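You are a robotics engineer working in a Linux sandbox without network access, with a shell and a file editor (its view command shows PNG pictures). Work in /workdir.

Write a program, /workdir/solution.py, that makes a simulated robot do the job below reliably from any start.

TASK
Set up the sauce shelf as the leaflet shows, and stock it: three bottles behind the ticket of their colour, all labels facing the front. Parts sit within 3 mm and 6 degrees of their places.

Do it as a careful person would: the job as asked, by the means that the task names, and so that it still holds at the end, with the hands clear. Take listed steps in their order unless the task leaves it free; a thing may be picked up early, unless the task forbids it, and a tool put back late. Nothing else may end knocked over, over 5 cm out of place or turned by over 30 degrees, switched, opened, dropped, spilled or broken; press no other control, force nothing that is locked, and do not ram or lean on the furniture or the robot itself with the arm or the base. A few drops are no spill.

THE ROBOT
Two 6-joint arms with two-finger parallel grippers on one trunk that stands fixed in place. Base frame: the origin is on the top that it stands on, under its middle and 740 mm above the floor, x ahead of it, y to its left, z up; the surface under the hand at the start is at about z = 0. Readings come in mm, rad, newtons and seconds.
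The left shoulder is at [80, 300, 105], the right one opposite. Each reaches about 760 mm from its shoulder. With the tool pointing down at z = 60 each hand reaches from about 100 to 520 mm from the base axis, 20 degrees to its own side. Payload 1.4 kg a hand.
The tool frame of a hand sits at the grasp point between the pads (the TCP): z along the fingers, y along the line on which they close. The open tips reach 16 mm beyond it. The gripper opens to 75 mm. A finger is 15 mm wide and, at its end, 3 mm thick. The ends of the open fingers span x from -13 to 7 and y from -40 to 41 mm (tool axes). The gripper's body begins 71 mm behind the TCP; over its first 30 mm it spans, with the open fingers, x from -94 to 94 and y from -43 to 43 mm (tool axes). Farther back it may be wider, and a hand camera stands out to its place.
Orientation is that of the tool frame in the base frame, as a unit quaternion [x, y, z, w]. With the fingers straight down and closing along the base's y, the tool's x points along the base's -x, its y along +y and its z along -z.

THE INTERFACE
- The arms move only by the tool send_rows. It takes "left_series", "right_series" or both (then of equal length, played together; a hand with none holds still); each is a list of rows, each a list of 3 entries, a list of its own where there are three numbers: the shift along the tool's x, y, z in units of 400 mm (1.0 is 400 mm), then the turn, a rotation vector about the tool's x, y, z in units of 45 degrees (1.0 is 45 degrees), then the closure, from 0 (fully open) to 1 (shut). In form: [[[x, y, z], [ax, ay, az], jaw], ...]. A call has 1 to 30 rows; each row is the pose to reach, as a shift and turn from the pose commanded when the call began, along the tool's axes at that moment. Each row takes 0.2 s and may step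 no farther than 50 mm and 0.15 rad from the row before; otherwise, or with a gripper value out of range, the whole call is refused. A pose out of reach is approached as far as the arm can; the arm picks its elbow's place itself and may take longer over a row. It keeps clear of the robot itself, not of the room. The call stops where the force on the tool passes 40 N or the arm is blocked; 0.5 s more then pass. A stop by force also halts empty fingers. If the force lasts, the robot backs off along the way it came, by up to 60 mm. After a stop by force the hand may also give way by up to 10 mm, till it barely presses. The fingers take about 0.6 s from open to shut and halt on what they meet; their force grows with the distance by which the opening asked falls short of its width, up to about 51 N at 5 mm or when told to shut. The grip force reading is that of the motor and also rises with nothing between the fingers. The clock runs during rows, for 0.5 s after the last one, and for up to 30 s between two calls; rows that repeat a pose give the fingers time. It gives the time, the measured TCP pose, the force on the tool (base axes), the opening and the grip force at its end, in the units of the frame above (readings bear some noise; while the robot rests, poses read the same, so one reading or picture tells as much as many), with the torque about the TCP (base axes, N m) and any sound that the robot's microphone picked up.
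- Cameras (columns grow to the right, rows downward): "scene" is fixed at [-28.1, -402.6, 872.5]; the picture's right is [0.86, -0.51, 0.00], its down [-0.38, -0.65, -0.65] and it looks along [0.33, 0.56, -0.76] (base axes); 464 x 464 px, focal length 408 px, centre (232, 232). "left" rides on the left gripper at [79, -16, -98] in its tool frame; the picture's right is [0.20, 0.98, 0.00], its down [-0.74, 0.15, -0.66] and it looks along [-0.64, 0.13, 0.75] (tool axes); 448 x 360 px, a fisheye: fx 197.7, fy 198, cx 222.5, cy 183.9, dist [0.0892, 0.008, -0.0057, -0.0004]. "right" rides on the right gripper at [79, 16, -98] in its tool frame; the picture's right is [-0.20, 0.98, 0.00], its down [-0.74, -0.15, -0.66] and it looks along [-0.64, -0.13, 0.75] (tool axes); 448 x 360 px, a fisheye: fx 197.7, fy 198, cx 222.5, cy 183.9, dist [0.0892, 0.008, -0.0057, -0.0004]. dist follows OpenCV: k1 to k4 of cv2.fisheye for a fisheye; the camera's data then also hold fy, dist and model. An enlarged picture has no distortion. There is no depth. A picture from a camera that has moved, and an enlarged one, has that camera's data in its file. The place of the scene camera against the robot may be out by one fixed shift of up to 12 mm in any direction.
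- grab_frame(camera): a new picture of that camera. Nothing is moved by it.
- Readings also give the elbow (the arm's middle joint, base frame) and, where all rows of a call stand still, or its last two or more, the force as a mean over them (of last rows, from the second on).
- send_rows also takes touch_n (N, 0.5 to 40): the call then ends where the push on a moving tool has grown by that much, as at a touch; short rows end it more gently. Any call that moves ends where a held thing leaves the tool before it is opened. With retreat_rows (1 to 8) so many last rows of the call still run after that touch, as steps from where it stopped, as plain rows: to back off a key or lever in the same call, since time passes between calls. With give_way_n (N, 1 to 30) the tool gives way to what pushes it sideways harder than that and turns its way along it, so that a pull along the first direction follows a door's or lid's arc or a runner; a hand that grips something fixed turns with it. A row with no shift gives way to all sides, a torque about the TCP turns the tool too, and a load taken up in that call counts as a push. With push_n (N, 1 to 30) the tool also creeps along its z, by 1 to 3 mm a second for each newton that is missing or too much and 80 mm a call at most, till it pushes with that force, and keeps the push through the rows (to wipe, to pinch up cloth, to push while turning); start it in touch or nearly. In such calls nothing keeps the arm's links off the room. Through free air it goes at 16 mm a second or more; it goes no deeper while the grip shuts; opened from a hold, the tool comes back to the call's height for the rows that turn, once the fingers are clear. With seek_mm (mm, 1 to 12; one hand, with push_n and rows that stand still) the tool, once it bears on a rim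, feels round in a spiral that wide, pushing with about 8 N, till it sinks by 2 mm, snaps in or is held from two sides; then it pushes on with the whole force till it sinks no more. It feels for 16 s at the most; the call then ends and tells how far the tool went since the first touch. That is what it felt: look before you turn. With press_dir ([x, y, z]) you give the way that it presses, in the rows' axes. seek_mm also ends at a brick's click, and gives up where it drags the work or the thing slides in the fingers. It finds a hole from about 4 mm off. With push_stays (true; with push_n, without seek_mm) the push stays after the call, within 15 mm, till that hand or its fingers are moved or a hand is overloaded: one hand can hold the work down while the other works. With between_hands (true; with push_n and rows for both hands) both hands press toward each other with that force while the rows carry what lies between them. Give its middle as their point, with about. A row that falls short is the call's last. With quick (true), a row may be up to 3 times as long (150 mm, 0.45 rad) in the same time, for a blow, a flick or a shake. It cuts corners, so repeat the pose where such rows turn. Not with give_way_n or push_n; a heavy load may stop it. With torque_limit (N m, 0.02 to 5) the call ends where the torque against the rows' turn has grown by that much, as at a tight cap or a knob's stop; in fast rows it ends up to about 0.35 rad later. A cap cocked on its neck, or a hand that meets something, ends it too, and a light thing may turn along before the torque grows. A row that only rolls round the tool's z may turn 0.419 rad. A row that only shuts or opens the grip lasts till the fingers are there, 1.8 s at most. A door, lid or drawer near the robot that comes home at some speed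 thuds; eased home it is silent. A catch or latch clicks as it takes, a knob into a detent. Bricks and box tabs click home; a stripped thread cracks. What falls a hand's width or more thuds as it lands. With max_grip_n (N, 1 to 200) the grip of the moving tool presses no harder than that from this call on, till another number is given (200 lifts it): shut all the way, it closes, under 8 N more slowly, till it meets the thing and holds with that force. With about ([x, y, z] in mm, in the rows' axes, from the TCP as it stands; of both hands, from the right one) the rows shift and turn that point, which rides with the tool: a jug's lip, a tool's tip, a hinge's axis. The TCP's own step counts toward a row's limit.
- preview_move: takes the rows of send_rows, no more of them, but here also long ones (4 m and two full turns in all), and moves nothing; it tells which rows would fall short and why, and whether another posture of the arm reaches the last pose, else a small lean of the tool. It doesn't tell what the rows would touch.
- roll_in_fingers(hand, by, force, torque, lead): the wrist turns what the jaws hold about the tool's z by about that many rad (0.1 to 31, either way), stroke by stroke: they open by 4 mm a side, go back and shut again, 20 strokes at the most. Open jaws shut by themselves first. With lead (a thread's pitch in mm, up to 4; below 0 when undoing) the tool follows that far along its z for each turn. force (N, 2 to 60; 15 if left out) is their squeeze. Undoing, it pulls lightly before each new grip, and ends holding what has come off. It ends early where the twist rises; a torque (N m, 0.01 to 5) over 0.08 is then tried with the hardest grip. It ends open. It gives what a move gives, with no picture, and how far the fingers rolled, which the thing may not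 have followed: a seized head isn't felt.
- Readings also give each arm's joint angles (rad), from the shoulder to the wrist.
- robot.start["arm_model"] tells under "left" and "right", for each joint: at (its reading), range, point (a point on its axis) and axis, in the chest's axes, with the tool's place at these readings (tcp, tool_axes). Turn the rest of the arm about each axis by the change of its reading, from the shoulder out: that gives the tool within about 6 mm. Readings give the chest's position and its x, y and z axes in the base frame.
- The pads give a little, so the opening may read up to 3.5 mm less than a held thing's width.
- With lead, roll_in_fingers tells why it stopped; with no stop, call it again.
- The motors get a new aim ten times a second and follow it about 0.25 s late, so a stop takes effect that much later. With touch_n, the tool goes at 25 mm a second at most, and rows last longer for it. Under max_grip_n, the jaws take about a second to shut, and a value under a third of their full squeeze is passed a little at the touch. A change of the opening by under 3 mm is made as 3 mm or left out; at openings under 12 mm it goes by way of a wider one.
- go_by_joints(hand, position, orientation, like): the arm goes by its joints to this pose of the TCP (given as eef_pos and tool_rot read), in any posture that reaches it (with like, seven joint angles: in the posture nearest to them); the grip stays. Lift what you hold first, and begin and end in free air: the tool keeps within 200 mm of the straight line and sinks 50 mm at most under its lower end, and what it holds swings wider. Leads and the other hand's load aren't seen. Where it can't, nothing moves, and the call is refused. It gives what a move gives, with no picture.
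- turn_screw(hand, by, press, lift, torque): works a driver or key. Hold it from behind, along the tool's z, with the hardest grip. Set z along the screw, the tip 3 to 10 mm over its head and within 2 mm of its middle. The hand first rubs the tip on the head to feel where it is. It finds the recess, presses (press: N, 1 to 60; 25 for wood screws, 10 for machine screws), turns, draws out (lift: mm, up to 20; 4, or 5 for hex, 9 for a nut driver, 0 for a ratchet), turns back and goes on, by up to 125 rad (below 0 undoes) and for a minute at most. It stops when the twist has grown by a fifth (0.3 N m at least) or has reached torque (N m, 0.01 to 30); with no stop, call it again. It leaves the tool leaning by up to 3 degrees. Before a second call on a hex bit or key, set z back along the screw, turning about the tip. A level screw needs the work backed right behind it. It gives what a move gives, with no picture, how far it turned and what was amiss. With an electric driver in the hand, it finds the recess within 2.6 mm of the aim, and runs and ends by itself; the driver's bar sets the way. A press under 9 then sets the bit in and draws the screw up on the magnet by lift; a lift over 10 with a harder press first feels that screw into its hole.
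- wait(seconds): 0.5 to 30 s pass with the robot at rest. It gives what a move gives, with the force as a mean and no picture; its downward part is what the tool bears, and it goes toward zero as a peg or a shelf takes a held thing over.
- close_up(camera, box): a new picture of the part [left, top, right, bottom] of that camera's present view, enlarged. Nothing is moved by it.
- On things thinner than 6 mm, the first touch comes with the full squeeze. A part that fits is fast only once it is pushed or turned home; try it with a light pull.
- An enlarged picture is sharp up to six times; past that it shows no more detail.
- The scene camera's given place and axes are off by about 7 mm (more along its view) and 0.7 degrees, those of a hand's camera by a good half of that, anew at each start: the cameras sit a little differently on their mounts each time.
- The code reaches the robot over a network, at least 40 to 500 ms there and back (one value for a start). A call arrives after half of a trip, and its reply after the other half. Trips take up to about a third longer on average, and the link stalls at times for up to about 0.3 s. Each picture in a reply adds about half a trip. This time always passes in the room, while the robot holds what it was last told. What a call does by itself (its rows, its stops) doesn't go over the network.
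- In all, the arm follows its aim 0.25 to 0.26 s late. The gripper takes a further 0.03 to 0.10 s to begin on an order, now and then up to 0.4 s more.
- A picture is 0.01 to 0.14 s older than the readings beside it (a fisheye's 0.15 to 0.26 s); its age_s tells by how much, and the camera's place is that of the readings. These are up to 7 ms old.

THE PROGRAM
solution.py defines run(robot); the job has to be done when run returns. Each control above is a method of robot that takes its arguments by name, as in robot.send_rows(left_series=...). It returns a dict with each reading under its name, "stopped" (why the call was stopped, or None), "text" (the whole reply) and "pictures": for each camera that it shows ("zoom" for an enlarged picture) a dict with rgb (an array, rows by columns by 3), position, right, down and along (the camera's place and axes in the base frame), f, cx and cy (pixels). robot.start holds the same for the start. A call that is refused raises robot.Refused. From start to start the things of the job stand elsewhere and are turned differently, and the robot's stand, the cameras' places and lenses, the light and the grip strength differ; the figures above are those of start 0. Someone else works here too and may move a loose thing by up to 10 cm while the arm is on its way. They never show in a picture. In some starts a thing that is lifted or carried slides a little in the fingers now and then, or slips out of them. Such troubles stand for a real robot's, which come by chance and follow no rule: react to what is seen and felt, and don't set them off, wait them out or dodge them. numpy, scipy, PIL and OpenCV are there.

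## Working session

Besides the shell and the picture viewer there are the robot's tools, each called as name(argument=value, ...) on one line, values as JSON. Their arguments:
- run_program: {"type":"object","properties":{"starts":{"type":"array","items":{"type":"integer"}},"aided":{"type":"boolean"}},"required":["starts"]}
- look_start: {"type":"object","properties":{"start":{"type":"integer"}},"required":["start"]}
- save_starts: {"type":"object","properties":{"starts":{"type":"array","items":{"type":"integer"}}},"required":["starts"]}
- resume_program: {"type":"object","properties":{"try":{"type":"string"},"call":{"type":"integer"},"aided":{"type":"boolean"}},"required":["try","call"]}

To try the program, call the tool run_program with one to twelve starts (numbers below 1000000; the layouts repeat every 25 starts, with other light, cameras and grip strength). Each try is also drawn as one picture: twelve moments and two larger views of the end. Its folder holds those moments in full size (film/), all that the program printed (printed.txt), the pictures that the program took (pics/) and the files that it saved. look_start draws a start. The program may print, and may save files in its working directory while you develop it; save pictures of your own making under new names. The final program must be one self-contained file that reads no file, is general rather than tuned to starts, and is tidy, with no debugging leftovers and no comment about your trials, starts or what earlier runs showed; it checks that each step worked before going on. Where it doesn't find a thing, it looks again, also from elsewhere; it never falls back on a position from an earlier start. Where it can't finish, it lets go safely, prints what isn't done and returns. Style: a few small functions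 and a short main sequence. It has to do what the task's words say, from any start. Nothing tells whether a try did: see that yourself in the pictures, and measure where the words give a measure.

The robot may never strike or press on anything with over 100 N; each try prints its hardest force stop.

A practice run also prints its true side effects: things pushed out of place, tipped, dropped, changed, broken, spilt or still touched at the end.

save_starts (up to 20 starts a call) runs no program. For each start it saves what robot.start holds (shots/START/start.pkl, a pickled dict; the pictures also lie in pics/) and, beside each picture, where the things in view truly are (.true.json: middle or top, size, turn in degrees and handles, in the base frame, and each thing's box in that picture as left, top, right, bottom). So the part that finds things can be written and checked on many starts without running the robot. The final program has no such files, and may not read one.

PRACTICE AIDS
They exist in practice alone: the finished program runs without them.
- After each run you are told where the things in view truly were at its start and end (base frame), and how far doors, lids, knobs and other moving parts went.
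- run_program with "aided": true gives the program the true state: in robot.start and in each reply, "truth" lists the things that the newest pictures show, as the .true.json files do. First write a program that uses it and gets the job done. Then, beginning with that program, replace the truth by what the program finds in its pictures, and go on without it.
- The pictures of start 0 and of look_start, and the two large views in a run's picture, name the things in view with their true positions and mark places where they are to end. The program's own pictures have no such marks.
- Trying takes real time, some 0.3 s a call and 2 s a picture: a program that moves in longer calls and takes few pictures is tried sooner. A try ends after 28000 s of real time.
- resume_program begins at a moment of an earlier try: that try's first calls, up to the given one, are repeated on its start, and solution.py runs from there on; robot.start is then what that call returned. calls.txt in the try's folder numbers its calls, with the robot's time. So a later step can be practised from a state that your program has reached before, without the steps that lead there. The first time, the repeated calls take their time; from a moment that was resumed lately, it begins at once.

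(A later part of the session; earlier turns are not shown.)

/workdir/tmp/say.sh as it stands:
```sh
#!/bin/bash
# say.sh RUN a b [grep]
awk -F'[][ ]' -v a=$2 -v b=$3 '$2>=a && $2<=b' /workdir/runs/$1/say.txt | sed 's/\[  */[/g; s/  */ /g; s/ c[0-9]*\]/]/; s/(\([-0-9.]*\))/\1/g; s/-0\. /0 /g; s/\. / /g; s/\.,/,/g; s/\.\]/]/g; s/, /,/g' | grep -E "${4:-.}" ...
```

run_program(starts=[200,202,203,205,208,209,213,215,217,219,222,223], aided=true)

```text
start 200: the program ran to its end; ended at 1620 s after 875 calls; force stops 0; side effects: none; picture: runs/031_start200/film.png
truly, at the start (base frame, mm): shelf deck middle [288.0, 204.0, 18.0], turned -94.0 degrees; lane divider middle [387.0, 381.0, 48.0], turned 7.0 degrees; lane divider middle [382.0, 414.0, 48.0], turned 7.0 degrees; lane divider middle [378.0, 448.0, 48.0], turned 7.0 degrees; lane divider middle [373.0, 482.0, 48.0], turned 7.0 degrees; front fence middle [369.0, 516.0, 45.0], turned 7.0 degrees; back board middle [358.0, 601.0, 94.0], turned 7.0 degrees; header sign middle [364.0, 557.0, 30.0], turned 7.0 degrees; price ticket middle [186.0, -116.0, 30.0], turned -60.0 degrees; mild sauce bottle middle [305.0, -75.0, 59.0], turned -55.0 degrees; mild sauce bottle middle [452.0, 94.0, 59.0], turned -144.0 degrees; mild sauce bottle middle [607.0, -103.0, 59.0], turned -105.0 degrees; price ticket middle [108.0, 19.0, 30.0], turned -60.0 degrees; medium sauce bottle middle [305.0, -174.0, 59.0], turned -146.0 degrees; medium sauce bottle middle [392.0, -12.0, 59.0], turned -13.0 degrees; medium sauce bottle middle [469.0, 7.0, 59.0], turned -160.0 degrees
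truly, at the end (base frame, mm): shelf deck middle [288.0, 204.0, 18.0], turned -94.0 degrees; lane divider middle [302.0, 299.0, 53.0], turned -4.0 degrees; lane divider middle [298.0, 235.0, 53.0], turned -4.0 degrees; lane divider middle [293.0, 171.0, 53.0], turned -4.0 degrees; lane divider middle [289.0, 107.0, 53.0], turned -4.0 degrees; front fence middle [215.0, 208.0, 50.0], turned -94.0 degrees; back board middle [377.0, 198.0, 99.0], turned -94.0 degrees; header sign middle [377.0, 197.0, 197.0], turned -94.0 degrees; price ticket middle [200.0, 274.0, 47.0], turned -94.0 degrees; mild sauce bottle middle [352.0, 265.0, 95.0], turned -94.0 degrees; mild sauce bottle middle [301.0, 267.0, 95.0], turned -94.0 degrees; mild sauce bottle middle [248.0, 272.0, 95.0], turned -93.0 degrees; price ticket middle [196.0, 210.0, 47.0], turned -94.0 degrees; medium sauce bottle middle [349.0, 200.0, 95.0], turned -94.0 degrees; medium sauce bottle middle [244.0, 208.0, 95.0], turned -94.0 degrees; medium sauce bottle middle [296.0, 203.0, 95.0], turned -94.0 degrees
Setback: the deck is not where it was
The shelf is set up and stocked.

start 202: the program ran to its end; ended at 1465 s after 806 calls; force stops 0; side effects: none; picture: runs/031_start202/film.png
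truly, at the start (base frame, mm): shelf deck middle [375.0, 187.0, 18.0], turned -88.0 degrees; lane divider middle [307.0, 386.0, 48.0], turned 21.0 degrees; lane divider middle [294.0, 418.0, 48.0], turned 21.0 degrees; lane divider middle [282.0, 449.0, 48.0], turned 21.0 degrees; lane divider middle [269.0, 481.0, 48.0], turned 21.0 degrees; front fence middle [257.0, 513.0, 45.0], turned 21.0 degrees; back board middle [226.0, 593.0, 94.0], turned 21.0 degrees; header sign middle [242.0, 552.0, 30.0], turned 21.0 degrees; price ticket middle [232.0, -153.0, 30.0], turned -90.0 degrees; mild sauce bottle middle [305.0, -75.0, 59.0], turned -55.0 degrees; mild sauce bottle middle [387.0, 7.0, 59.0], turned -140.0 degrees; mild sauce bottle middle [590.0, -37.0, 59.0], turned -76.0 degrees; price ticket middle [232.0, 3.0, 30.0], turned -90.0 degrees; medium sauce bottle middle [172.0, -95.0, 59.0], turned -93.0 degrees; medium sauce bottle middle [387.0, -75.0, 59.0], turned -30.0 degrees; medium sauce bottle middle [473.0, 10.0, 59.0], turned -160.0 degrees
truly, at the end (base frame, mm): shelf deck middle [375.0, 187.0, 18.0], turned -88.0 degrees; lane divider middle [380.0, 283.0, 53.0], turned 2.0 degrees; lane divider middle [382.0, 219.0, 53.0], turned 1.0 degrees; lane divider middle [383.0, 155.0, 53.0], turned 2.0 degrees; lane divider middle [386.0, 91.0, 53.0], turned 2.0 degrees; front fence middle [302.0, 185.0, 50.0], turned -89.0 degrees; back board middle [465.0, 189.0, 99.0], turned -88.0 degrees; header sign middle [465.0, 189.0, 197.0], turned -88.0 degrees; price ticket middle [281.0, 247.0, 47.0], turned -89.0 degrees; mild sauce bottle middle [382.0, 251.0, 95.0], turned -88.0 degrees; mild sauce bottle middle [434.0, 253.0, 95.0], turned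 -89.0 degrees; mild sauce bottle middle [330.0, 250.0, 95.0], turned -88.0 degrees; price ticket middle [283.0, 184.0, 47.0], turned -89.0 degrees; medium sauce bottle middle [384.0, 187.0, 95.0], turned -87.0 degrees; medium sauce bottle middle [436.0, 189.0, 95.0], turned -88.0 degrees; medium sauce bottle middle [330.0, 186.0, 95.0], turned -89.0 degrees
The shelf is set up and stocked.

start 203: the program ran to its end; ended at 2136 s after 989 calls; force stops 0; side effects: none; picture: runs/031_start203/film.png
truly, at the start (base frame, mm): shelf deck middle [377.0, 269.0, 18.0], turned -175.0 degrees; lane divider middle [283.0, 475.0, 48.0], turned 29.0 degrees; lane divider middle [266.0, 505.0, 48.0], turned 29.0 degrees; lane divider middle [250.0, 535.0, 48.0], turned 29.0 degrees; lane divider middle [234.0, 565.0, 48.0], turned 29.0 degrees; front fence middle [217.0, 595.0, 45.0], turned 29.0 degrees; back board middle [176.0, 670.0, 94.0], turned 29.0 degrees; header sign middle [197.0, 631.0, 30.0], turned 29.0 degrees; price ticket middle [219.0, -92.0, 30.0], turned -92.0 degrees; mild sauce bottle middle [305.0, 25.0, 59.0], turned -55.0 degrees; mild sauce bottle middle [387.0, 107.0, 59.0], turned -140.0 degrees; mild sauce bottle middle [462.0, -76.0, 59.0], turned -80.0 degrees; price ticket middle [225.0, 64.0, 30.0], turned -92.0 degrees; medium sauce bottle middle [297.0, -57.0, 59.0], turned -99.0 degrees; medium sauce bottle middle [387.0, 25.0, 59.0], turned -30.0 degrees; medium sauce bottle middle [469.0, 107.0, 59.0], turned -160.0 degrees
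truly, at the end (base frame, mm): shelf deck middle [377.0, 269.0, 18.0], turned -175.0 degrees; lane divider middle [345.0, 259.0, 53.0], turned -85.0 degrees; lane divider middle [409.0, 264.0, 53.0], turned -85.0 degrees; lane divider middle [282.0, 253.0, 53.0], turned -85.0 degrees; lane divider middle [474.0, 269.0, 53.0], turned -85.0 degrees; front fence middle [371.0, 341.0, 50.0], turned 4.0 degrees; back board middle [384.0, 180.0, 99.0], turned 5.0 degrees; header sign middle [385.0, 179.0, 197.0], turned -175.0 degrees; price ticket middle [433.0, 366.0, 47.0], turned -175.0 degrees; mild sauce bottle middle [445.0, 213.0, 95.0], turned -171.0 degrees; mild sauce bottle middle [443.0, 264.0, 95.0], turned -178.0 degrees; mild sauce bottle middle [439.0, 317.0, 95.0], turned -176.0 degrees; price ticket middle [370.0, 361.0, 47.0], turned -176.0 degrees; medium sauce bottle middle [381.0, 208.0, 95.0], turned -173.0 degrees; medium sauce bottle middle [373.0, 313.0, 95.0], turned -176.0 degrees; medium sauce bottle middle [378.0, 259.0, 95.0], turned -177.0 degrees
Setback: a move was refused (row 1 steps farther than a row can; nothing moved)
Setback: the black bottle or its place has shifted
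Setback: the deck is not where it was
The shelf is set up and stocked.

start 205: the program ran to its end; ended at 2077 s after 1061 calls; force stops 0; side effects: none; picture: runs/031_start205/film.png
truly, at the start (base frame, mm): shelf deck middle [383.0, 190.0, 18.0], turned 75.0 degrees; lane divider middle [229.0, 372.0, 48.0], turned 6.0 degrees; lane divider middle [225.0, 405.0, 48.0], turned 6.0 degrees; lane divider middle [222.0, 439.0, 48.0], turned 6.0 degrees; lane divider middle [219.0, 473.0, 48.0], turned 6.0 degrees; front fence middle [215.0, 508.0, 45.0], turned 6.0 degrees; back board middle [207.0, 593.0, 94.0], turned 6.0 degrees; header sign middle [211.0, 549.0, 30.0], turned 6.0 degrees; price ticket middle [115.0, -40.0, 30.0], turned -109.0 degrees; mild sauce bottle middle [305.0, -75.0, 59.0], turned -55.0 degrees; mild sauce bottle middle [387.0, 7.0, 59.0], turned -140.0 degrees; mild sauce bottle middle [511.0, -164.0, 59.0], turned -48.0 degrees; price ticket middle [167.0, 107.0, 30.0], turned -109.0 degrees; medium sauce bottle middle [307.0, -190.0, 59.0], turned 0.0 degrees; medium sauce bottle middle [387.0, -75.0, 59.0], turned -30.0 degrees; medium sauce bottle middle [469.0, 7.0, 59.0], turned -160.0 degrees
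truly, at the end (base frame, mm): shelf deck middle [383.0, 190.0, 18.0], turned 75.0 degrees; lane divider middle [351.0, 99.0, 53.0], turned -15.0 degrees; lane divider middle [401.0, 285.0, 53.0], turned -15.0 degrees; lane divider middle [384.0, 223.0, 53.0], turned -15.0 degrees; lane divider middle [367.0, 161.0, 53.0], turned -15.0 degrees; front fence middle [454.0, 171.0, 50.0], turned -105.0 degrees; back board middle [297.0, 214.0, 99.0], turned -105.0 degrees; header sign middle [297.0, 214.0, 197.0], turned 75.0 degrees; price ticket middle [456.0, 104.0, 47.0], turned 75.0 degrees; mild sauce bottle middle [409.0, 116.0, 95.0], turned 69.0 degrees; mild sauce bottle middle [307.0, 145.0, 95.0], turned 74.0 degrees; mild sauce bottle middle [357.0, 130.0, 95.0], turned 73.0 degrees; price ticket middle [472.0, 166.0, 47.0], turned 75.0 degrees; medium sauce bottle middle [373.0, 193.0, 95.0], turned 72.0 degrees; medium sauce bottle middle [324.0, 206.0, 95.0], turned 74.0 degrees; medium sauce bottle middle [426.0, 179.0, 95.0], turned 75.0 degrees
Setback: the right arm stopped short (out of reach)
Setback: the right arm stopped short (out of reach)
Setback: the left arm stopped short (out of reach)
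Setback: the left arm stopped short (out of reach)
The shelf is set up and stocked.

start 208: the program ran to its end; ended at 1635 s after 892 calls; force stops 0; side effects: none; picture: runs/031_start208/film.png
truly, at the start (base frame, mm): shelf deck middle [359.0, 197.0, 18.0], turned -100.0 degrees; lane divider middle [303.0, 393.0, 48.0], turned -4.0 degrees; lane divider middle [305.0, 427.0, 48.0], turned -4.0 degrees; lane divider middle [307.0, 461.0, 48.0], turned -4.0 degrees; lane divider middle [309.0, 495.0, 48.0], turned -4.0 degrees; front fence middle [311.0, 530.0, 45.0], turned -4.0 degrees; back board middle [316.0, 615.0, 94.0], turned -4.0 degrees; header sign middle [314.0, 571.0, 30.0], turned -4.0 degrees; price ticket middle [169.0, -110.0, 30.0], turned -103.0 degrees; mild sauce bottle middle [305.0, -76.0, 59.0], turned -63.0 degrees; mild sauce bottle middle [387.0, 7.0, 59.0], turned -140.0 degrees; mild sauce bottle middle [515.0, -178.0, 59.0], turned -52.0 degrees; price ticket middle [203.0, 42.0, 30.0], turned -103.0 degrees; medium sauce bottle middle [298.0, -173.0, 59.0], turned -112.0 degrees; medium sauce bottle middle [387.0, -75.0, 59.0], turned -30.0 degrees; medium sauce bottle middle [544.0, 14.0, 59.0], turned -177.0 degrees
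truly, at the end (base frame, mm): shelf deck middle [359.0, 197.0, 18.0], turned -100.0 degrees; lane divider middle [383.0, 290.0, 53.0], turned -10.0 degrees; lane divider middle [372.0, 227.0, 53.0], turned -10.0 degrees; lane divider middle [361.0, 164.0, 53.0], turned -10.0 degrees; lane divider middle [350.0, 101.0, 53.0], turned -10.0 degrees; front fence middle [288.0, 209.0, 50.0], turned -100.0 degrees; back board middle [445.0, 182.0, 99.0], turned -100.0 degrees; header sign middle [441.0, 183.0, 197.0], turned -100.0 degrees; price ticket middle [280.0, 276.0, 47.0], turned -100.0 degrees; mild sauce bottle middle [379.0, 259.0, 95.0], turned -99.0 degrees; mild sauce bottle middle [428.0, 250.0, 95.0], turned -102.0 degrees; mild sauce bottle middle [328.0, 268.0, 95.0], turned -102.0 degrees; price ticket middle [268.0, 213.0, 47.0], turned -101.0 degrees; medium sauce bottle middle [416.0, 186.0, 95.0], turned -99.0 degrees; medium sauce bottle middle [316.0, 205.0, 95.0], turned -100.0 degrees; medium sauce bottle middle [367.0, 194.0, 95.0], turned -100.0 degrees
Setback: the right arm stopped short (held back)
Setback: the deck is not where it was
Setback: the fingers did not close well on the header
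Not in place: header

start 209: the program ran to its end; ended at 1646 s after 963 calls; force stops 0; side effects: none; picture: runs/031_start209/film.png
truly, at the start (base frame, mm): shelf deck middle [295.0, 98.0, 18.0], turned -93.0 degrees; lane divider middle [277.0, 280.0, 48.0], turned -14.0 degrees; lane divider middle [285.0, 313.0, 48.0], turned -14.0 degrees; lane divider middle [293.0, 346.0, 48.0], turned -14.0 degrees; lane divider middle [302.0, 379.0, 48.0], turned -14.0 degrees; front fence middle [310.0, 413.0, 45.0], turned -14.0 degrees; back board middle [331.0, 496.0, 94.0], turned -14.0 degrees; header sign middle [320.0, 453.0, 30.0], turned -14.0 degrees; price ticket middle [113.0, -177.0, 30.0], turned -89.0 degrees; mild sauce bottle middle [305.0, -175.0, 59.0], turned -55.0 degrees; mild sauce bottle middle [387.0, -93.0, 59.0], turned -140.0 degrees; mild sauce bottle middle [522.0, -257.0, 59.0], turned -84.0 degrees; price ticket middle [110.0, -22.0, 30.0], turned -89.0 degrees; medium sauce bottle middle [300.0, -260.0, 59.0], turned -112.0 degrees; medium sauce bottle middle [387.0, -175.0, 59.0], turned -30.0 degrees; medium sauce bottle middle [476.0, -96.0, 59.0], turned -162.0 degrees
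truly, at the end (base frame, mm): shelf deck middle [295.0, 98.0, 18.0], turned -93.0 degrees; lane divider middle [308.0, 193.0, 53.0], turned -3.0 degrees; lane divider middle [305.0, 130.0, 53.0], turned -3.0 degrees; lane divider middle [301.0, 65.0, 53.0], turned -3.0 degrees; lane divider middle [298.0, 2.0, 53.0], turned -3.0 degrees; front fence middle [222.0, 101.0, 50.0], turned -93.0 degrees; back board middle [384.0, 93.0, 99.0], turned -93.0 degrees; header sign middle [383.0, 94.0, 197.0], turned -93.0 degrees; price ticket middle [206.0, 167.0, 47.0], turned -93.0 degrees; mild sauce bottle middle [306.0, 161.0, 95.0], turned -89.0 degrees; mild sauce bottle middle [360.0, 158.0, 95.0], turned -92.0 degrees; mild sauce bottle middle [255.0, 164.0, 95.0], turned -93.0 degrees; price ticket middle [203.0, 102.0, 47.0], turned -93.0 degrees; medium sauce bottle middle [355.0, 94.0, 95.0], turned -92.0 degrees; medium sauce bottle middle [304.0, 98.0, 95.0], turned -92.0 degrees; medium sauce bottle middle [250.0, 100.0, 95.0], turned -93.0 degrees
Setback: the left arm stopped short (out of reach)
Setback: a pose is out of the right arm's reach
The shelf is set up and stocked.

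start 213: the program ran to its end; ended at 1667 s after 891 calls; force stops 0; side effects: none; picture: runs/031_start213/film.png
truly, at the start (base frame, mm): shelf deck middle [343.0, 199.0, 18.0], turned -82.0 degrees; lane divider middle [320.0, 383.0, 48.0], turned 9.0 degrees; lane divider middle [315.0, 417.0, 48.0], turned 9.0 degrees; lane divider middle [310.0, 451.0, 48.0], turned 9.0 degrees; lane divider middle [304.0, 484.0, 48.0], turned 9.0 degrees; front fence middle [299.0, 519.0, 45.0], turned 9.0 degrees; back board middle [286.0, 603.0, 94.0], turned 9.0 degrees; header sign middle [293.0, 559.0, 30.0], turned 9.0 degrees; price ticket middle [168.0, -92.0, 30.0], turned -96.0 degrees; mild sauce bottle middle [296.0, -77.0, 59.0], turned -77.0 degrees; mild sauce bottle middle [387.0, 7.0, 59.0], turned -140.0 degrees; mild sauce bottle middle [471.0, -193.0, 59.0], turned -91.0 degrees; price ticket middle [184.0, 63.0, 30.0], turned -96.0 degrees; medium sauce bottle middle [307.0, -198.0, 59.0], turned -95.0 degrees; medium sauce bottle middle [387.0, -75.0, 59.0], turned -30.0 degrees; medium sauce bottle middle [485.0, 25.0, 59.0], turned -163.0 degrees
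truly, at the end (base frame, mm): shelf deck middle [343.0, 199.0, 18.0], turned -82.0 degrees; lane divider middle [338.0, 295.0, 53.0], turned 8.0 degrees; lane divider middle [346.0, 232.0, 53.0], turned 8.0 degrees; lane divider middle [355.0, 168.0, 53.0], turned 8.0 degrees; lane divider middle [364.0, 105.0, 53.0], turned 8.0 degrees; front fence middle [271.0, 189.0, 50.0], turned -82.0 degrees; back board middle [431.0, 211.0, 99.0], turned -82.0 degrees; header sign middle [433.0, 212.0, 197.0], turned -82.0 degrees; price ticket middle [243.0, 250.0, 47.0], turned -82.0 degrees; mild sauce bottle middle [342.0, 263.0, 95.0], turned -93.0 degrees; mild sauce bottle middle [395.0, 272.0, 95.0], turned -86.0 degrees; mild sauce bottle middle [291.0, 256.0, 95.0], turned -82.0 degrees; medium sauce bottle middle [401.0, 205.0, 95.0], turned -81.0 degrees; medium sauce bottle middle [351.0, 202.0, 95.0], turned -80.0 degrees; medium sauce bottle middle [301.0, 194.0, 95.0], turned -86.0 degrees; price ticket middle [260.0, 123.0, 47.0], turned -82.0 degrees
The shelf is set up and stocked.

start 215: the program ran to its end; ended at 1926 s after 1194 calls; force stops 0; side effects: none; picture: runs/031_start215/film.png
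truly, at the start (base frame, mm): shelf deck middle [346.0, 179.0, 18.0], turned 93.0 degrees; lane divider middle [250.0, 375.0, 48.0], turned -16.0 degrees; lane divider middle [260.0, 408.0, 48.0], turned -16.0 degrees; lane divider middle [269.0, 440.0, 48.0], turned -16.0 degrees; lane divider middle [278.0, 473.0, 48.0], turned -16.0 degrees; front fence middle [288.0, 507.0, 45.0], turned -16.0 degrees; back board middle [311.0, 588.0, 94.0], turned -16.0 degrees; header sign middle [299.0, 546.0, 30.0], turned -16.0 degrees; price ticket middle [190.0, -179.0, 30.0], turned -91.0 degrees; mild sauce bottle middle [305.0, -75.0, 59.0], turned -55.0 degrees; mild sauce bottle middle [387.0, 7.0, 59.0], turned -140.0 degrees; mild sauce bottle middle [533.0, -177.0, 59.0], turned -79.0 degrees; price ticket middle [192.0, -23.0, 30.0], turned -91.0 degrees; medium sauce bottle middle [304.0, -183.0, 59.0], turned -107.0 degrees; medium sauce bottle middle [387.0, -75.0, 59.0], turned -30.0 degrees; medium sauce bottle middle [469.0, 7.0, 59.0], turned -160.0 degrees
truly, at the end (base frame, mm): shelf deck middle [346.0, 179.0, 18.0], turned 93.0 degrees; lane divider middle [334.0, 275.0, 53.0], turned 3.0 degrees; lane divider middle [337.0, 209.0, 53.0], turned 3.0 degrees; lane divider middle [340.0, 146.0, 53.0], turned 3.0 degrees; lane divider middle [343.0, 83.0, 53.0], turned 3.0 degrees; front fence middle [288.0, 507.0, 45.0], turned -16.0 degrees; back board middle [256.0, 174.0, 99.0], turned -87.0 degrees; header sign middle [272.0, 176.0, 107.0], turned 97.0 degrees; price ticket middle [190.0, -179.0, 30.0], turned -91.0 degrees; mild sauce bottle middle [305.0, -75.0, 59.0], turned -55.0 degrees; mild sauce bottle middle [387.0, 7.0, 59.0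], turned -140.0 degrees; mild sauce bottle middle [533.0, -177.0, 59.0], turned -79.0 degrees; price ticket middle [192.0, -23.0, 30.0], turned -91.0 degrees; medium sauce bottle middle [304.0, -183.0, 59.0], turned -107.0 degrees; medium sauce bottle middle [387.0, -75.0, 59.0], turned -30.0 degrees; medium sauce bottle middle [469.0, 7.0, 59.0], turned -160.0 degrees
Setback: the header did not go in
Setback: the header did not go in
Setback: the rack is not where it was
Setback: the header has moved
Setback: no way was found to bring the header to its place
Setback: no way was found to bring the header to its place
Setback: no way was found to bring the header to its place
Setback: no way was found to bring the header to its place
Setback: no way was found to bring the header to its place
Given up: no way was found to bring the header to its place
Not in place: header, fence, green ticket, yellow ticket, black ticket, green bottle, yellow bottle, black bottle, green bottle, yellow bottle, black bottle, green bottle, yellow bottle, black bottle

start 217: the program ran to its end; ended at 1834 s after 948 calls; force stops 0; side effects: none; picture: runs/031_start217/film.png
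truly, at the start (base frame, mm): shelf deck middle [324.0, 193.0, 18.0], turned 20.0 degrees; lane divider middle [409.0, 379.0, 48.0], turned 8.0 degrees; lane divider middle [405.0, 413.0, 48.0], turned 8.0 degrees; lane divider middle [400.0, 446.0, 48.0], turned 8.0 degrees; lane divider middle [395.0, 480.0, 48.0], turned 8.0 degrees; front fence middle [391.0, 515.0, 45.0], turned 8.0 degrees; back board middle [379.0, 599.0, 94.0], turned 8.0 degrees; header sign middle [385.0, 555.0, 30.0], turned 8.0 degrees; price ticket middle [175.0, -153.0, 30.0], turned -95.0 degrees; mild sauce bottle middle [305.0, -75.0, 59.0], turned -55.0 degrees; mild sauce bottle middle [387.0, 7.0, 59.0], turned -140.0 degrees; mild sauce bottle middle [549.0, -108.0, 59.0], turned -79.0 degrees; price ticket middle [188.0, 2.0, 30.0], turned -95.0 degrees; medium sauce bottle middle [293.0, -164.0, 59.0], turned -101.0 degrees; medium sauce bottle middle [387.0, -75.0, 59.0], turned -30.0 degrees; medium sauce bottle middle [470.0, 3.0, 59.0], turned 172.0 degrees
truly, at the end (base frame, mm): shelf deck middle [324.0, 193.0, 18.0], turned 20.0 degrees; lane divider middle [412.0, 233.0, 53.0], turned -70.0 degrees; lane divider middle [351.0, 210.0, 53.0], turned -70.0 degrees; lane divider middle [291.0, 189.0, 53.0], turned -70.0 degrees; lane divider middle [230.0, 167.0, 53.0], turned -70.0 degrees; front fence middle [349.0, 124.0, 50.0], turned 20.0 degrees; back board middle [293.0, 277.0, 99.0], turned 20.0 degrees; header sign middle [293.0, 277.0, 197.0], turned 20.0 degrees; price ticket middle [294.0, 84.0, 47.0], turned 19.0 degrees; mild sauce bottle middle [243.0, 228.0, 95.0], turned 19.0 degrees; mild sauce bottle middle [277.0, 130.0, 95.0], turned 20.0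 degrees; mild sauce bottle middle [260.0, 180.0, 95.0], turned 18.0 degrees; price ticket middle [354.0, 105.0, 47.0], turned 20.0 degrees; medium sauce bottle middle [302.0, 250.0, 95.0], turned 18.0 degrees; medium sauce bottle middle [322.0, 200.0, 95.0], turned 18.0 degrees; medium sauce bottle middle [338.0, 151.0, 95.0], turned 18.0 degrees
The shelf is set up and stocked.

start 219: the program ran to its end; ended at 2758 s after 1091 calls; force stops 0; side effects: none; picture: runs/031_start219/film.png
truly, at the start (base frame, mm): shelf deck middle [389.0, 190.0, 18.0], turned -90.0 degrees; lane divider middle [259.0, 380.0, 48.0], turned -10.0 degrees; lane divider middle [265.0, 414.0, 48.0], turned -10.0 degrees; lane divider middle [271.0, 447.0, 48.0], turned -10.0 degrees; lane divider middle [276.0, 481.0, 48.0], turned -10.0 degrees; front fence middle [282.0, 515.0, 45.0], turned -10.0 degrees; back board middle [296.0, 599.0, 94.0], turned -10.0 degrees; header sign middle [289.0, 556.0, 30.0], turned -10.0 degrees; price ticket middle [197.0, -178.0, 30.0], turned -87.0 degrees; mild sauce bottle middle [305.0, -75.0, 59.0], turned -55.0 degrees; mild sauce bottle middle [387.0, 7.0, 59.0], turned -140.0 degrees; mild sauce bottle middle [497.0, -193.0, 59.0], turned -64.0 degrees; price ticket middle [190.0, -22.0, 30.0], turned -87.0 degrees; medium sauce bottle middle [305.0, -157.0, 59.0], turned -115.0 degrees; medium sauce bottle middle [387.0, -75.0, 59.0], turned -30.0 degrees; medium sauce bottle middle [476.0, 16.0, 59.0], turned -166.0 degrees
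truly, at the end (base frame, mm): shelf deck middle [389.0, 190.0, 18.0], turned -90.0 degrees; lane divider middle [396.0, 286.0, 53.0], turned 0.0 degrees; lane divider middle [396.0, 222.0, 53.0], turned 0.0 degrees; lane divider middle [396.0, 158.0, 53.0], turned 0.0 degrees; lane divider middle [397.0, 94.0, 53.0], turned 0.0 degrees; front fence middle [281.0, 514.0, 45.0], turned -9.0 degrees; back board middle [478.0, 190.0, 99.0], turned -90.0 degrees; header sign middle [513.0, 134.0, 25.0], turned -81.0 degrees; mild sauce bottle middle [305.0, -75.0, 59.0], turned -55.0 degrees; mild sauce bottle middle [497.0, -193.0, 59.0], turned -64.0 degrees; medium sauce bottle middle [305.0, -157.0, 59.0], turned -115.0 degrees; medium sauce bottle middle [476.0, 16.0, 59.0], turned -166.0 degrees; hot sauce bottle middle [168.0, 116.0, 59.0], turned -30.0 degrees; hot sauce bottle middle [422.0, -191.0, 59.0], turned -90.0 degrees; divider block middle [277.0, 490.0, 16.0], turned -99.0 degrees; caddy lid middle [299.0, -355.0, 37.0], turned -90.0 degrees
Setback: the deck is not where it was
Setback: the header did not go in
Setback: the header did not go in
Setback: the header did not go in
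Setback: no way was found to bring the header to its place
Setback: the header did not go in
Setback: the header did not go in
Given up: the header did not go in
Not in place: header, fence, green ticket, yellow ticket, black ticket, green bottle, yellow bottle, black bottle, green bottle, yellow bottle, black bottle, green bottle, yellow bottle, black bottle

start 222: the program ran to its end; ended at 3216 s after 1390 calls; force stops 0; side effects: none; picture: runs/031_start222/film.png
truly, at the start (base frame, mm): shelf deck middle [279.0, 294.0, 18.0], turned 97.0 degrees; lane divider middle [191.0, 494.0, 48.0], turned -25.0 degrees; lane divider middle [206.0, 525.0, 48.0], turned -25.0 degrees; lane divider middle [220.0, 556.0, 48.0], turned -25.0 degrees; lane divider middle [234.0, 587.0, 48.0], turned -25.0 degrees; front fence middle [249.0, 619.0, 45.0], turned -25.0 degrees; back board middle [285.0, 696.0, 94.0], turned -25.0 degrees; header sign middle [266.0, 656.0, 30.0], turned -25.0 degrees; price ticket middle [213.0, -81.0, 30.0], turned -89.0 degrees; mild sauce bottle middle [305.0, 25.0, 59.0], turned -55.0 degrees; mild sauce bottle middle [466.0, 217.0, 59.0], turned -138.0 degrees; mild sauce bottle middle [492.0, -96.0, 59.0], turned -52.0 degrees; price ticket middle [210.0, 75.0, 30.0], turned -89.0 degrees; medium sauce bottle middle [298.0, -59.0, 59.0], turned -117.0 degrees; medium sauce bottle middle [389.0, 27.0, 59.0], turned -15.0 degrees; medium sauce bottle middle [464.0, 120.0, 59.0], turned -167.0 degrees
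truly, at the end (base frame, mm): shelf deck middle [279.0, 294.0, 18.0], turned 97.0 degrees; lane divider middle [260.0, 390.0, 53.0], turned 7.0 degrees; lane divider middle [268.0, 324.0, 53.0], turned 6.0 degrees; lane divider middle [275.0, 261.0, 53.0], turned 6.0 degrees; lane divider middle [282.0, 197.0, 53.0], turned 6.0 degrees; front fence middle [351.0, 302.0, 50.0], turned -83.0 degrees; back board middle [190.0, 284.0, 99.0], turned -83.0 degrees; header sign middle [189.0, 284.0, 197.0], turned 96.0 degrees; price ticket middle [378.0, 240.0, 47.0], turned 96.0 degrees; mild sauce bottle middle [226.0, 225.0, 95.0], turned 94.0 degrees; mild sauce bottle middle [330.0, 235.0, 95.0], turned 96.0 degrees; mild sauce bottle middle [277.0, 229.0, 95.0], turned 89.0 degrees; price ticket middle [371.0, 304.0, 47.0], turned 96.0 degrees; medium sauce bottle middle [322.0, 298.0, 95.0], turned 95.0 degrees; medium sauce bottle middle [270.0, 293.0, 95.0], turned 93.0 degrees; medium sauce bottle middle [219.0, 287.0, 95.0], turned 95.0 degrees
Setback: the deck is not where it was
Setback: no way was found to bring the header to its place
Setback: the deck is not where it was
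Setback: the deck is not where it was
Setback: the black bottle is out of reach
Setback: the deck is not where it was
The shelf is set up and stocked.

start 223: the program ran to its end; ended at 1757 s after 964 calls; force stops 0; side effects: none; picture: runs/031_start223/film.png
truly, at the start (base frame, mm): shelf deck middle [343.0, 202.0, 18.0], turned -11.0 degrees; lane divider middle [281.0, 403.0, 48.0], turned -14.0 degrees; lane divider middle [289.0, 436.0, 48.0], turned -14.0 degrees; lane divider middle [298.0, 469.0, 48.0], turned -14.0 degrees; lane divider middle [306.0, 502.0, 48.0], turned -14.0 degrees; front fence middle [314.0, 536.0, 45.0], turned -14.0 degrees; back board middle [334.0, 619.0, 94.0], turned -14.0 degrees; header sign middle [324.0, 576.0, 30.0], turned -14.0 degrees; price ticket middle [96.0, -98.0, 30.0], turned -108.0 degrees; mild sauce bottle middle [305.0, -75.0, 59.0], turned -55.0 degrees; mild sauce bottle middle [387.0, 7.0, 59.0], turned -140.0 degrees; mild sauce bottle middle [583.0, -63.0, 59.0], turned -70.0 degrees; price ticket middle [143.0, 51.0, 30.0], turned -108.0 degrees; medium sauce bottle middle [305.0, -157.0, 59.0], turned -115.0 degrees; medium sauce bottle middle [387.0, -75.0, 59.0], turned -30.0 degrees; medium sauce bottle middle [469.0, 7.0, 59.0], turned -160.0 degrees
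truly, at the end (base frame, mm): shelf deck middle [343.0, 202.0, 18.0], turned -11.0 degrees; lane divider middle [250.0, 227.0, 53.0], turned -101.0 degrees; lane divider middle [313.0, 215.0, 53.0], turned -101.0 degrees; lane divider middle [376.0, 203.0, 53.0], turned -101.0 degrees; lane divider middle [439.0, 191.0, 53.0], turned -101.0 degrees; front fence middle [329.0, 130.0, 50.0], turned -11.0 degrees; back board middle [360.0, 290.0, 99.0], turned -11.0 degrees; header sign middle [360.0, 290.0, 197.0], turned -11.0 degrees; price ticket middle [262.0, 123.0, 47.0], turned -11.0 degrees; mild sauce bottle middle [288.0, 273.0, 95.0], turned -11.0 degrees; mild sauce bottle middle [272.0, 171.0, 95.0], turned -12.0 degrees; mild sauce bottle middle [283.0, 224.0, 95.0], turned -11.0 degrees; price ticket middle [325.0, 111.0, 47.0], turned -11.0 degrees; medium sauce bottle middle [354.0, 262.0, 95.0], turned -15.0 degrees; medium sauce bottle middle [345.0, 211.0, 95.0], turned -11.0 degrees; medium sauce bottle middle [334.0, 159.0, 95.0], turned -12.0 degrees
The shelf is set up and stocked.
```

```bash
cd /workdir; for s in 219; do grep -n "PLAN\|SETBACK\|SITS\|CHECK" runs/031_start$s/say.txt | cut -c1-190; done; for s in 215; do grep -n "PLAN\|SETBACK\|SITS\|CHECK" runs/031_start$s/say.txt | cut -c1-190 | head -30; done; grep -c CRASH runs/031*/say.txt
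```

```text
34:[90 181s c23] PLAN divider [('l', (0.99), ([ 0.,  0., 39.]), 10, 3, ([ 0., 62.])), ('l', (0.99), ([ 0.,  0., 39.]), 10, 3, ([ 0., 62.]))]
54:[114 227s c23] SITS divider [ 0.1  0.2  0.   0.1 -0.  -0.1]
56:[114 227s c25] PLAN divider [('l', (0.99), ([ 0.,  0., 39.]), 10, 3, ([ 0., 62.])), ('l', (0.99), ([ 0.,  0., 39.]), 10, 3, ([ 0., 62.]))]
75:[136 264s c26] SITS divider [-0.3 -0.1 -0.1  0.  -0.   0.1]
77:[136 264s c27] PLAN divider [('l', (0.99), ([ 0.,  0., 39.]), 10, 3, ([ 0., 62.])), ('l', (0.99), ([ 0.,  0., 39.]), 10, 3, ([ 0., 62.]))]
97:[159 303s c29] SITS divider [-0.2  0.  -0.1  0.  -0.1  0.2]
99:[159 303s c29] PLAN divider [('l', (0.99), ([ 0.,  0., 39.]), 10, 3, ([ 0., 62.])), ('l', (0.99), ([ 0.,  0., 39.]), 10, 3, ([ 0., 62.]))]
118:[181 340s c30] SITS divider [-0.  -0.1 -0.  -0.2 -0.   0.1]
122:[181 340s c32] PLAN board [('l', (0.62), ([-85.,   0.,  65.]), -30, 5, ([ 0., 74.])), ('l', (0.49), ([-85.,   0.,  65.]), -30, 5, ([-1., 35.]))]
142:[207 395s c34] SITS board [ 0.1 -0.5  0.1  0.2  0.   0. ]
145:[210 401s c34] CHECK board [ 0.1 -0.5 -0.1 -0.  -0.   0. ]
147:[210 401s c36] PLAN header [('l', (0.89), ([-31.,   0.,  49.]), 20, 12, ([ 0., 76.])), ('l', (0.9), ([-31.,   0.,  49.]), 20, 12, ([0., 0.])), ('r', (0.66), ([61.,  0., 44.]), 80, 12, ([
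155:[232 450s c37] PLAN header [('r', 1.0, ([61.,  0., 44.]), 80, 12, ([0., 0.])), ('r', (0.6), ([61.,  0., 44.]), 80, 12, ([-16.,  64.]))]
158:[235 453s c37] SETBACK the deck is not where it was
161:[249 492s c38] PLAN header [('r', 1.0, ([61.,  0., 44.]), 80, 12, ([0., 0.])), ('r', (0.55), ([61.,  0., 44.]), 80, 12, ([-16.,  64.]))]
353:[409 931s c43] SETBACK the header did not go in
355:[413 939s c43] PLAN header [('r', 1.0, ([60.,  0., 42.]), 79, 12, ([0., 0.])), ('r', (0.51), ([60.,  0., 42.]), 79, 12, ([-16.,  64.]))]
551:[575 1384s c47] SETBACK the header did not go in
553:[579 1392s c48] PLAN header [('r', 1.0, ([57., -0., 41.]), 81, 12, ([0., 0.])), ('r', (0.16), ([57., -0., 41.]), 81, 12, ([-16.,  64.]))]
763:[749 1840s c53] SETBACK the header did not go in
765:[753 1848s c53] SETBACK no way was found to bring the header to its place
767:[755 1849s c53] PLAN header [('r', 1.0, ([61.,  0., 44.]), 80, 12, ([0., 0.])), ('r', (0.61), ([61.,  0., 44.]), 80, 12, ([-16.,  64.]))]
965:[919 2297s c58] SETBACK the header did not go in
967:[923 2305s c58] PLAN header [('r', 1.0, ([61.,  0., 43.]), 82, 12, ([0., 0.])), ('r', (0.02), ([61.,  0., 43.]), 82, 12, ([-16.,  64.]))]
1158:[1080 2734s c63] SETBACK the header did not go in
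34:[90 165s c24] PLAN divider [('l', (0.99), ([ 0.,  0., 39.]), 10, 3, ([ 0., 62.])), ('l', (0.99), ([ 0.,  0., 39.]), 10, 3, ([ 0., 62.]))]
54:[114 205s c24] SITS divider [ 0.1 -0.   0.  -0.1  0.1  0. ]
56:[114 205s c27] PLAN divider [('l', (0.99), ([ 0.,  0., 39.]), 10, 3, ([ 0., 62.])), ('l', (0.99), ([ 0.,  0., 39.]), 10, 3, ([ 0., 62.]))]
102:[158 284s c29] SITS divider [0. 0. 0. 0. 0. 0.]
105:[161 289s c29] CHECK divider [-0.2  0.2 -3.2  2.5 -0.7  0.4]
107:[161 289s c30] PLAN divider [('l', (0.99), ([ 0.,  0., 39.]), 10, 3, ([ 0., 62.])), ('l', (0.99), ([ 0.,  0., 39.]), 10, 3, ([ 0., 62.]))]
126:[183 319s c31] SITS divider [-0.4 -0.1 -0.1 -1.  -0.1  0. ]
128:[183 319s c33] PLAN divider [('l', (0.99), ([ 0.,  0., 39.]), 10, 3, ([ 0., 62.])), ('l', (0.99), ([ 0.,  0., 39.]), 10, 3, ([ 0., 62.]))]
156:[212 368s c34] SITS divider [-0.3 -0.2 -0.1 -0.3  0.   0.1]
158:[212 368s c34] PLAN divider [('l', (0.99), ([ 0.,  0., 39.]), 10, 3, ([ 0., 62.])), ('l', (0.99), ([ 0.,  0., 39.]), 10, 3, ([ 0., 62.]))]
178:[236 404s c36] SITS divider [-0.3 -0.1 -0.1 -0.2  0.   0.1]
182:[236 404s c37] PLAN board [('l', (0.88), ([  0.,   0., 120.]), 40, 5, ([ 0., 48.])), ('l', (0.92), ([  0.,   0., 120.]), 40, 5, ([-14.,  74.]))]
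200:[258 439s c38] SITS board [ 0.   0.4  0.4 -0.8  0.  -0.2]
203:[261 444s c39] CHECK board [-0.3  0.3  0.4 -0.7 -0.  -0.2]
205:[261 444s c41] PLAN header [('l', (0.49), ([-90.,   0.,  49.]), 30, 12, ([ 0., 50.])), ('l', (0.67), ([-90.,   0.,  49.]), 30, 12, ([16., 38.]))]
663:[578 952s c55] SETBACK the header did not go in
665:[582 960s c56] PLAN header [('l', 1.0, ([-88.,  -0.,  44.]), 27, 12, ([0., 0.])), ('l', (0.67), ([-88.,  -0.,  44.]), 27, 12, ([16., 38.]))]
1126:[893 1454s c70] SETBACK the header did not go in
1128:[897 1462s c72] PLAN header [('l', 1.0, ([-93.,  -1.,  44.]), 27, 12, ([0., 0.])), ('l', (0.67), ([-93.,  -1.,  44.]), 27, 12, ([16., 38.]))]
1466:[1127 1816s c83] SITS header [0. 0. 0. 0. 0. 0.]
1475:[1139 1834s c85] CHECK header [-0.  -0.2 -6.   3.5  3.8 -0.1]
1477:[1139 1834s c87] PLAN header [('l', (0.25), ([-90.,   0.,  49.]), 30, 12, ([ 0., 56.])), ('l', (0.67), ([-90.,   0.,  49.]), 30, 12, ([16., 38.]))]
1482:[1146 1848s c88] SETBACK the rack is not where it was
1490:[1171 1900s c96] PLAN header [('l', (0.23), ([-90.,   0.,  49.]), 30, 12, ([ 0., 56.])), ('l', (0.62), ([-90.,   0.,  49.]), 30, 12, ([16., 38.]))]
1493:[1174 1907s c96] SETBACK the header has moved
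1495:[1178 1914s c97] SETBACK no way was found to bring the header to its place
1497:[1181 1917s c97] SETBACK no way was found to bring the header to its place
1499:[1184 1919s c97] SETBACK no way was found to bring the header to its place
1501:[1187 1922s c98] SETBACK no way was found to bring the header to its place
1503:[1190 1924s c98] SETBACK no way was found to bring the header to its place
runs/031_start200/say.txt:0
runs/031_start202/say.txt:0
runs/031_start203/say.txt:0
runs/031_start205/say.txt:0
runs/031_start208/say.txt:0
runs/031_start209/say.txt:0
runs/031_start213/say.txt:0
runs/031_start215/say.txt:0
runs/031_start217/say.txt:0
runs/031_start219/say.txt:0
runs/031_start222/say.txt:0
runs/031_start223/say.txt:0
```

View /workdir/runs/031_start219/film.png

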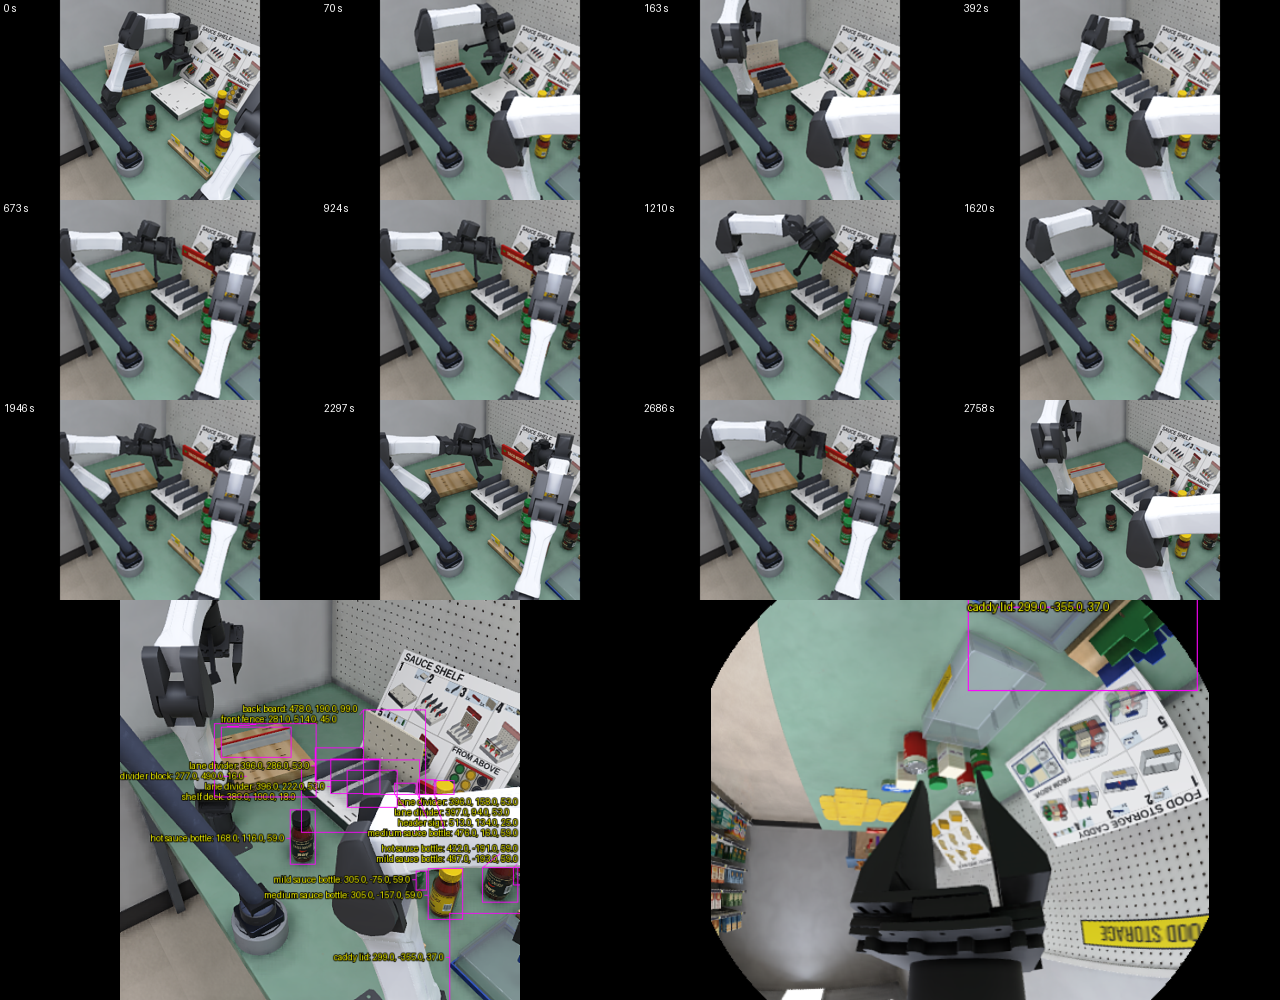

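```bash
cd /workdir && tmp/say.sh 031_start219 210 300 | cut -c1-150 | head -120
```

```text
[210 401s] locate board ok [(96,0.74),(98,0.75)] [-0.1 -0.1 -0.3] [-0.3 0 0 ]
[210 401s] CHECK board [0.1 -0.5 -0.1 0 0 0 ]
[210 401s] MARK
[210 401s] PLAN header [('l',0.89,([-31,0,49]),20,12,([0,76])),('l',0.9,([-31,0,49]),20,12,([0,0])),('r',0.66,([61,0,44]),80,12,([0,0])),('r',0.63,([6
[212 408s] locate rack ok [(370,0.86),(370,0.88)] [-1.5 -0.9 -1.2] [-0.3 0.2 0.3]
[213 408s] locate header ok [(84,0.94),(84,0.96)] [0 0.1 0.1] [0.2 0.1 0.1]
[215 413s] HELD gap 11.2 [-0.2 0.5 -2.2 -0.1 -0.1 -0.3]
[220 424s] locate header ok [(63,1.0),(63,1.0)] [0.6 0.2 1 ] [0.5 -0.4 0.2]
[223 431s] locate header ok [(42,0.91),(38,0.97)] [-3.7 -0.7 -4.5] [-0.3 0.6 0.5]
[227 438s] HELD gap 11.2 [-0.2 0 -0.6 -0.1 0 -0.6]
[232 450s] MARK
[232 450s] PLAN header [('r',1.0,([61,0,44]),80,12,([0,0])),('r',0.6,([61,0,44]),80,12,([-16,64]))]
[234 453s] locate board NO [(54,0.56),(54,0.55)] [0 0 -0] [0 0 -0]
[235 453s] locate deck NO [(52,0.49),(56,0.57)] [0 0 -0] [0 0 -0]
[235 453s] SETBACK the deck is not where it was
[249 492s] locate deck ok [(448,0.76)] [0.8 3.1 -1.2] [-0.2 0 0.3]
[249 492s] MARK
[249 492s] PLAN header [('r',1.0,([61,0,44]),80,12,([0,0])),('r',0.55,([61,0,44]),80,12,([-16,64]))]
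[253 505s] locate board NO [(50,0.46),(50,0.46)] [0 0 0] [0 0 0]
[254 505s] locate deck NO [(50,0.49),(52,0.58)] [0 0 -0] [0 0 0]
[255 505s] locate header ok [(54,1.0),(55,1.0)] [-1.1 0.5 1.9] [0.2 0.8 0.1]
[258 513s] locate deck ok [(279,0.8),(279,0.8)] [1.8 0.2 0.6] [0 -0.1 -0.2]
[259 513s] locate board ok [(36,0.71),(36,0.65)] [-0.3 2.5 -0.4] [-0.2 0.1 0.8]
[259 513s] locate header ok [(53,0.98),(53,0.98)] [-0.2 0 0.2] [0.1 0.1 0 ]
[260 513s] locate board ok [(78,0.92)] [0.4 -0.2 0 ] [0.3 -0.2 0 ]
[260 513s] locate header ok [(91,0.36),(90,0.61)] [0.3 0.1 -4.3] [0.8 -0.8 0.1]
[260 513s] feet 2 [[-1.2,-3.4,28.2],[-1.2,-4.8,29.8]]
[261 517s] swoop [[-1.1,-2.0,15.4],[-1.1,-0.7,14.7]] [-2 -1 -8 13 -6 1]
[262 517s] locate board NO [(32,0.33),(31,0.38)] [0 0 -0] [0 0 -0]
[262 517s] locate header ok [(45,0.6),(45,0.94)] [-1.1 -0.2 4.9] [-0.4 1.1 -0.1]
[263 517s] locate board ok [(78,0.94)] [0.6 0 0 ] [0 -0.1 0 ]
[263 517s] locate header ok [(68,0.78),(68,0.78)] [0.8 0.1 -6.4] [-0.3 -0.9 0.1]
[263 517s] feet 2 [[-1.6,-2.2,14.3],[-1.6,-0.8,12.8]]
[264 521s] swoop [[-0.1,0.4,12.8],[-0.1,0.1,13.3]] [-1 -6 -11 15 -5 6]
[265 524s] swoop [[-0.0,0.2,15.9],[-0.0,0.5,16.2]] [-1 -10 -4 9 -7 2]
[266 526s] lower 5.0 [[-1.1,5.3,15.0],[-1.1,4.8,12.4]]
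[267 531s] sinks False [[0.3,6.6,13.7],[0.3,3.4,12.6]]
[268 534s] swoop [[1.6,2.2,15.4],[1.6,0.5,16.6]] [0 -7 -4 0 2 -2]
[269 534s] locate board NO [(35,0.53),(28,0.41)] [0 0 0] [0 0 -0]
[269 534s] locate header ok [(48,0.99),(46,0.91)] [-0.6 0 5 ] [0 0.5 0 ]
[270 534s] locate board ok [(77,0.9)] [-0.6 -0.1 -0.4] [0 0.1 0 ]
[270 534s] locate header ok [(98,0.85),(65,0.85)] [2 3.2 -2.7] [-0.2 -0.5 -0.2]
[270 534s] feet 2 [[3.0,6.0,17.5],[2.9,2.9,18.8]]
[271 538s] swoop [[0.3,-0.1,17.3],[0.3,-0.5,16.5]] [1 -3 -15 14 2 9]
[272 540s] lower 5.0 [[-1.4,1.8,16.9],[-1.4,1.6,13.2]]
[273 546s] sinks False [[-1.5,2.6,18.9],[-1.6,0.7,15.3]]
[274 548s] swoop [[-1.2,-3.0,17.4],[-1.2,-1.6,17.2]] [-2 -2 -15 12 -1 5]
[275 548s] locate board NO [(37,0.4),(37,0.53)] [0 0 0] [0 0 0]
[275 548s] locate header ok [(47,1.0),(47,0.94)] [-0.3 0 0.4] [0 0.3 0 ]
[276 548s] locate board ok [(74,0.92)] [-0.1 -0.5 -1 ] [-0.1 0 0 ]
[276 548s] locate header ok [(66,0.83),(65,0.82)] [1.7 2.5 -2 ] [-0.2 -0.3 -0.1]
[276 548s] feet 2 [[0.1,-0.1,15.7],[0.1,0.4,15.8]]
[277 551s] lower 5.0 [[-1.5,3.8,17.1],[-1.5,4.1,13.9]]
[278 557s] sinks False [[-1.7,6.0,18.2],[-1.7,4.2,15.1]]
[279 560s] swoop [[-0.6,0.1,16.9],[-0.6,0.5,17.1]] [-2 -6 -6 4 -1 -1]
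[280 560s] locate board NO [(30,0.41),(37,0.46)] [0 0 -0] [0 0 0]
[280 560s] locate header ok [(46,1.0),(46,1.0)] [-0.2 0 0.2] [0 0.1 0 ]
[281 560s] locate board ok [(78,0.95)] [0.3 0.7 1.1] [0.2 -0.1 0 ]
[281 560s] locate header ok [(66,0.85),(66,0.85)] [1.2 1.5 -0.5] [0 -0.2 0 ]
[281 560s] feet 2 [[0.4,1.9,16.4],[0.4,1.7,16.9]]
[282 564s] swoop [[0.1,0.4,17.8],[0.1,0.8,17.5]] [0 -9 3 -1 -4 -3]
[283 566s] swoop [[1.0,0.0,15.4],[1.0,-0.3,15.7]] [1 -5 -6 1 -3 -4]
[284 568s] lower 5.0 [[-0.5,1.5,18.3],[-0.6,1.4,15.2]]
[285 573s] sinks False [[-0.5,5.5,17.0],[-0.5,2.9,14.5]]
[286 576s] swoop [[-1.2,1.0,22.4],[-1.3,0.7,20.4]] [1 -4 -2 14 -3 7]
[287 576s] locate board NO [(31,0.39),(34,0.29)] [0 0 -0] [0 0 0]
[287 576s] locate header ok [(52,0.99),(53,0.97)] [-0.1 0 0.2] [0 0.1 0 ]
[288 576s] locate board ok [(76,0.84)] [0.4 0.1 0.3] [0.1 0 -0.1]
[288 576s] locate header ok [(95,0.86),(94,0.86)] [0.6 0.7 -1.6] [0 -0.3 0 ]
[288 576s] feet 2 [[-0.8,1.8,20.7],[-0.8,1.3,19.3]]
[289 580s] swoop [[0.3,-0.2,14.8],[0.3,0.3,15.1]] [2 -5 -5 14 -5 -0]
[290 582s] lower 5.0 [[-1.7,-0.3,16.8],[-1.8,0.7,13.9]]
[291 587s] sinks False [[-2.2,3.5,16.9],[-2.2,1.7,14.4]]
[292 590s] swoop [[0.3,-3.0,14.8],[0.3,-1.9,15.6]] [-3 -10 4 2 -4 -1]
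[293 593s] swoop [[3.8,0.8,16.2],[3.8,0.0,16.5]] [-1 -7 -1 2 -2 -1]
[294 596s] swoop [[1.0,-2.0,16.6],[1.0,-1.2,15.9]] [-3 -6 -8 13 -5 3]
[295 598s] lower 5.0 [[0.5,1.8,17.6],[0.4,2.0,13.9]]
[296 603s] sinks False [[1.2,4.9,17.4],[1.2,2.8,14.1]]
[297 606s] swoop [[-1.1,3.1,16.2],[-1.1,1.5,16.6]] [-1 -6 -8 11 1 3]
[298 608s] swoop [[-2.2,0.7,17.7],[-2.2,0.6,17.9]] [0 -6 -1 4 2 -1]
[299 611s] swoop [[-2.8,-0.8,17.3],[-2.8,-0.3,16.5]] [0 -6 -5 13 -2 4]
[300 613s] lower 5.0 [[-3.9,1.3,17.6],[-3.9,1.6,13.7]]
```

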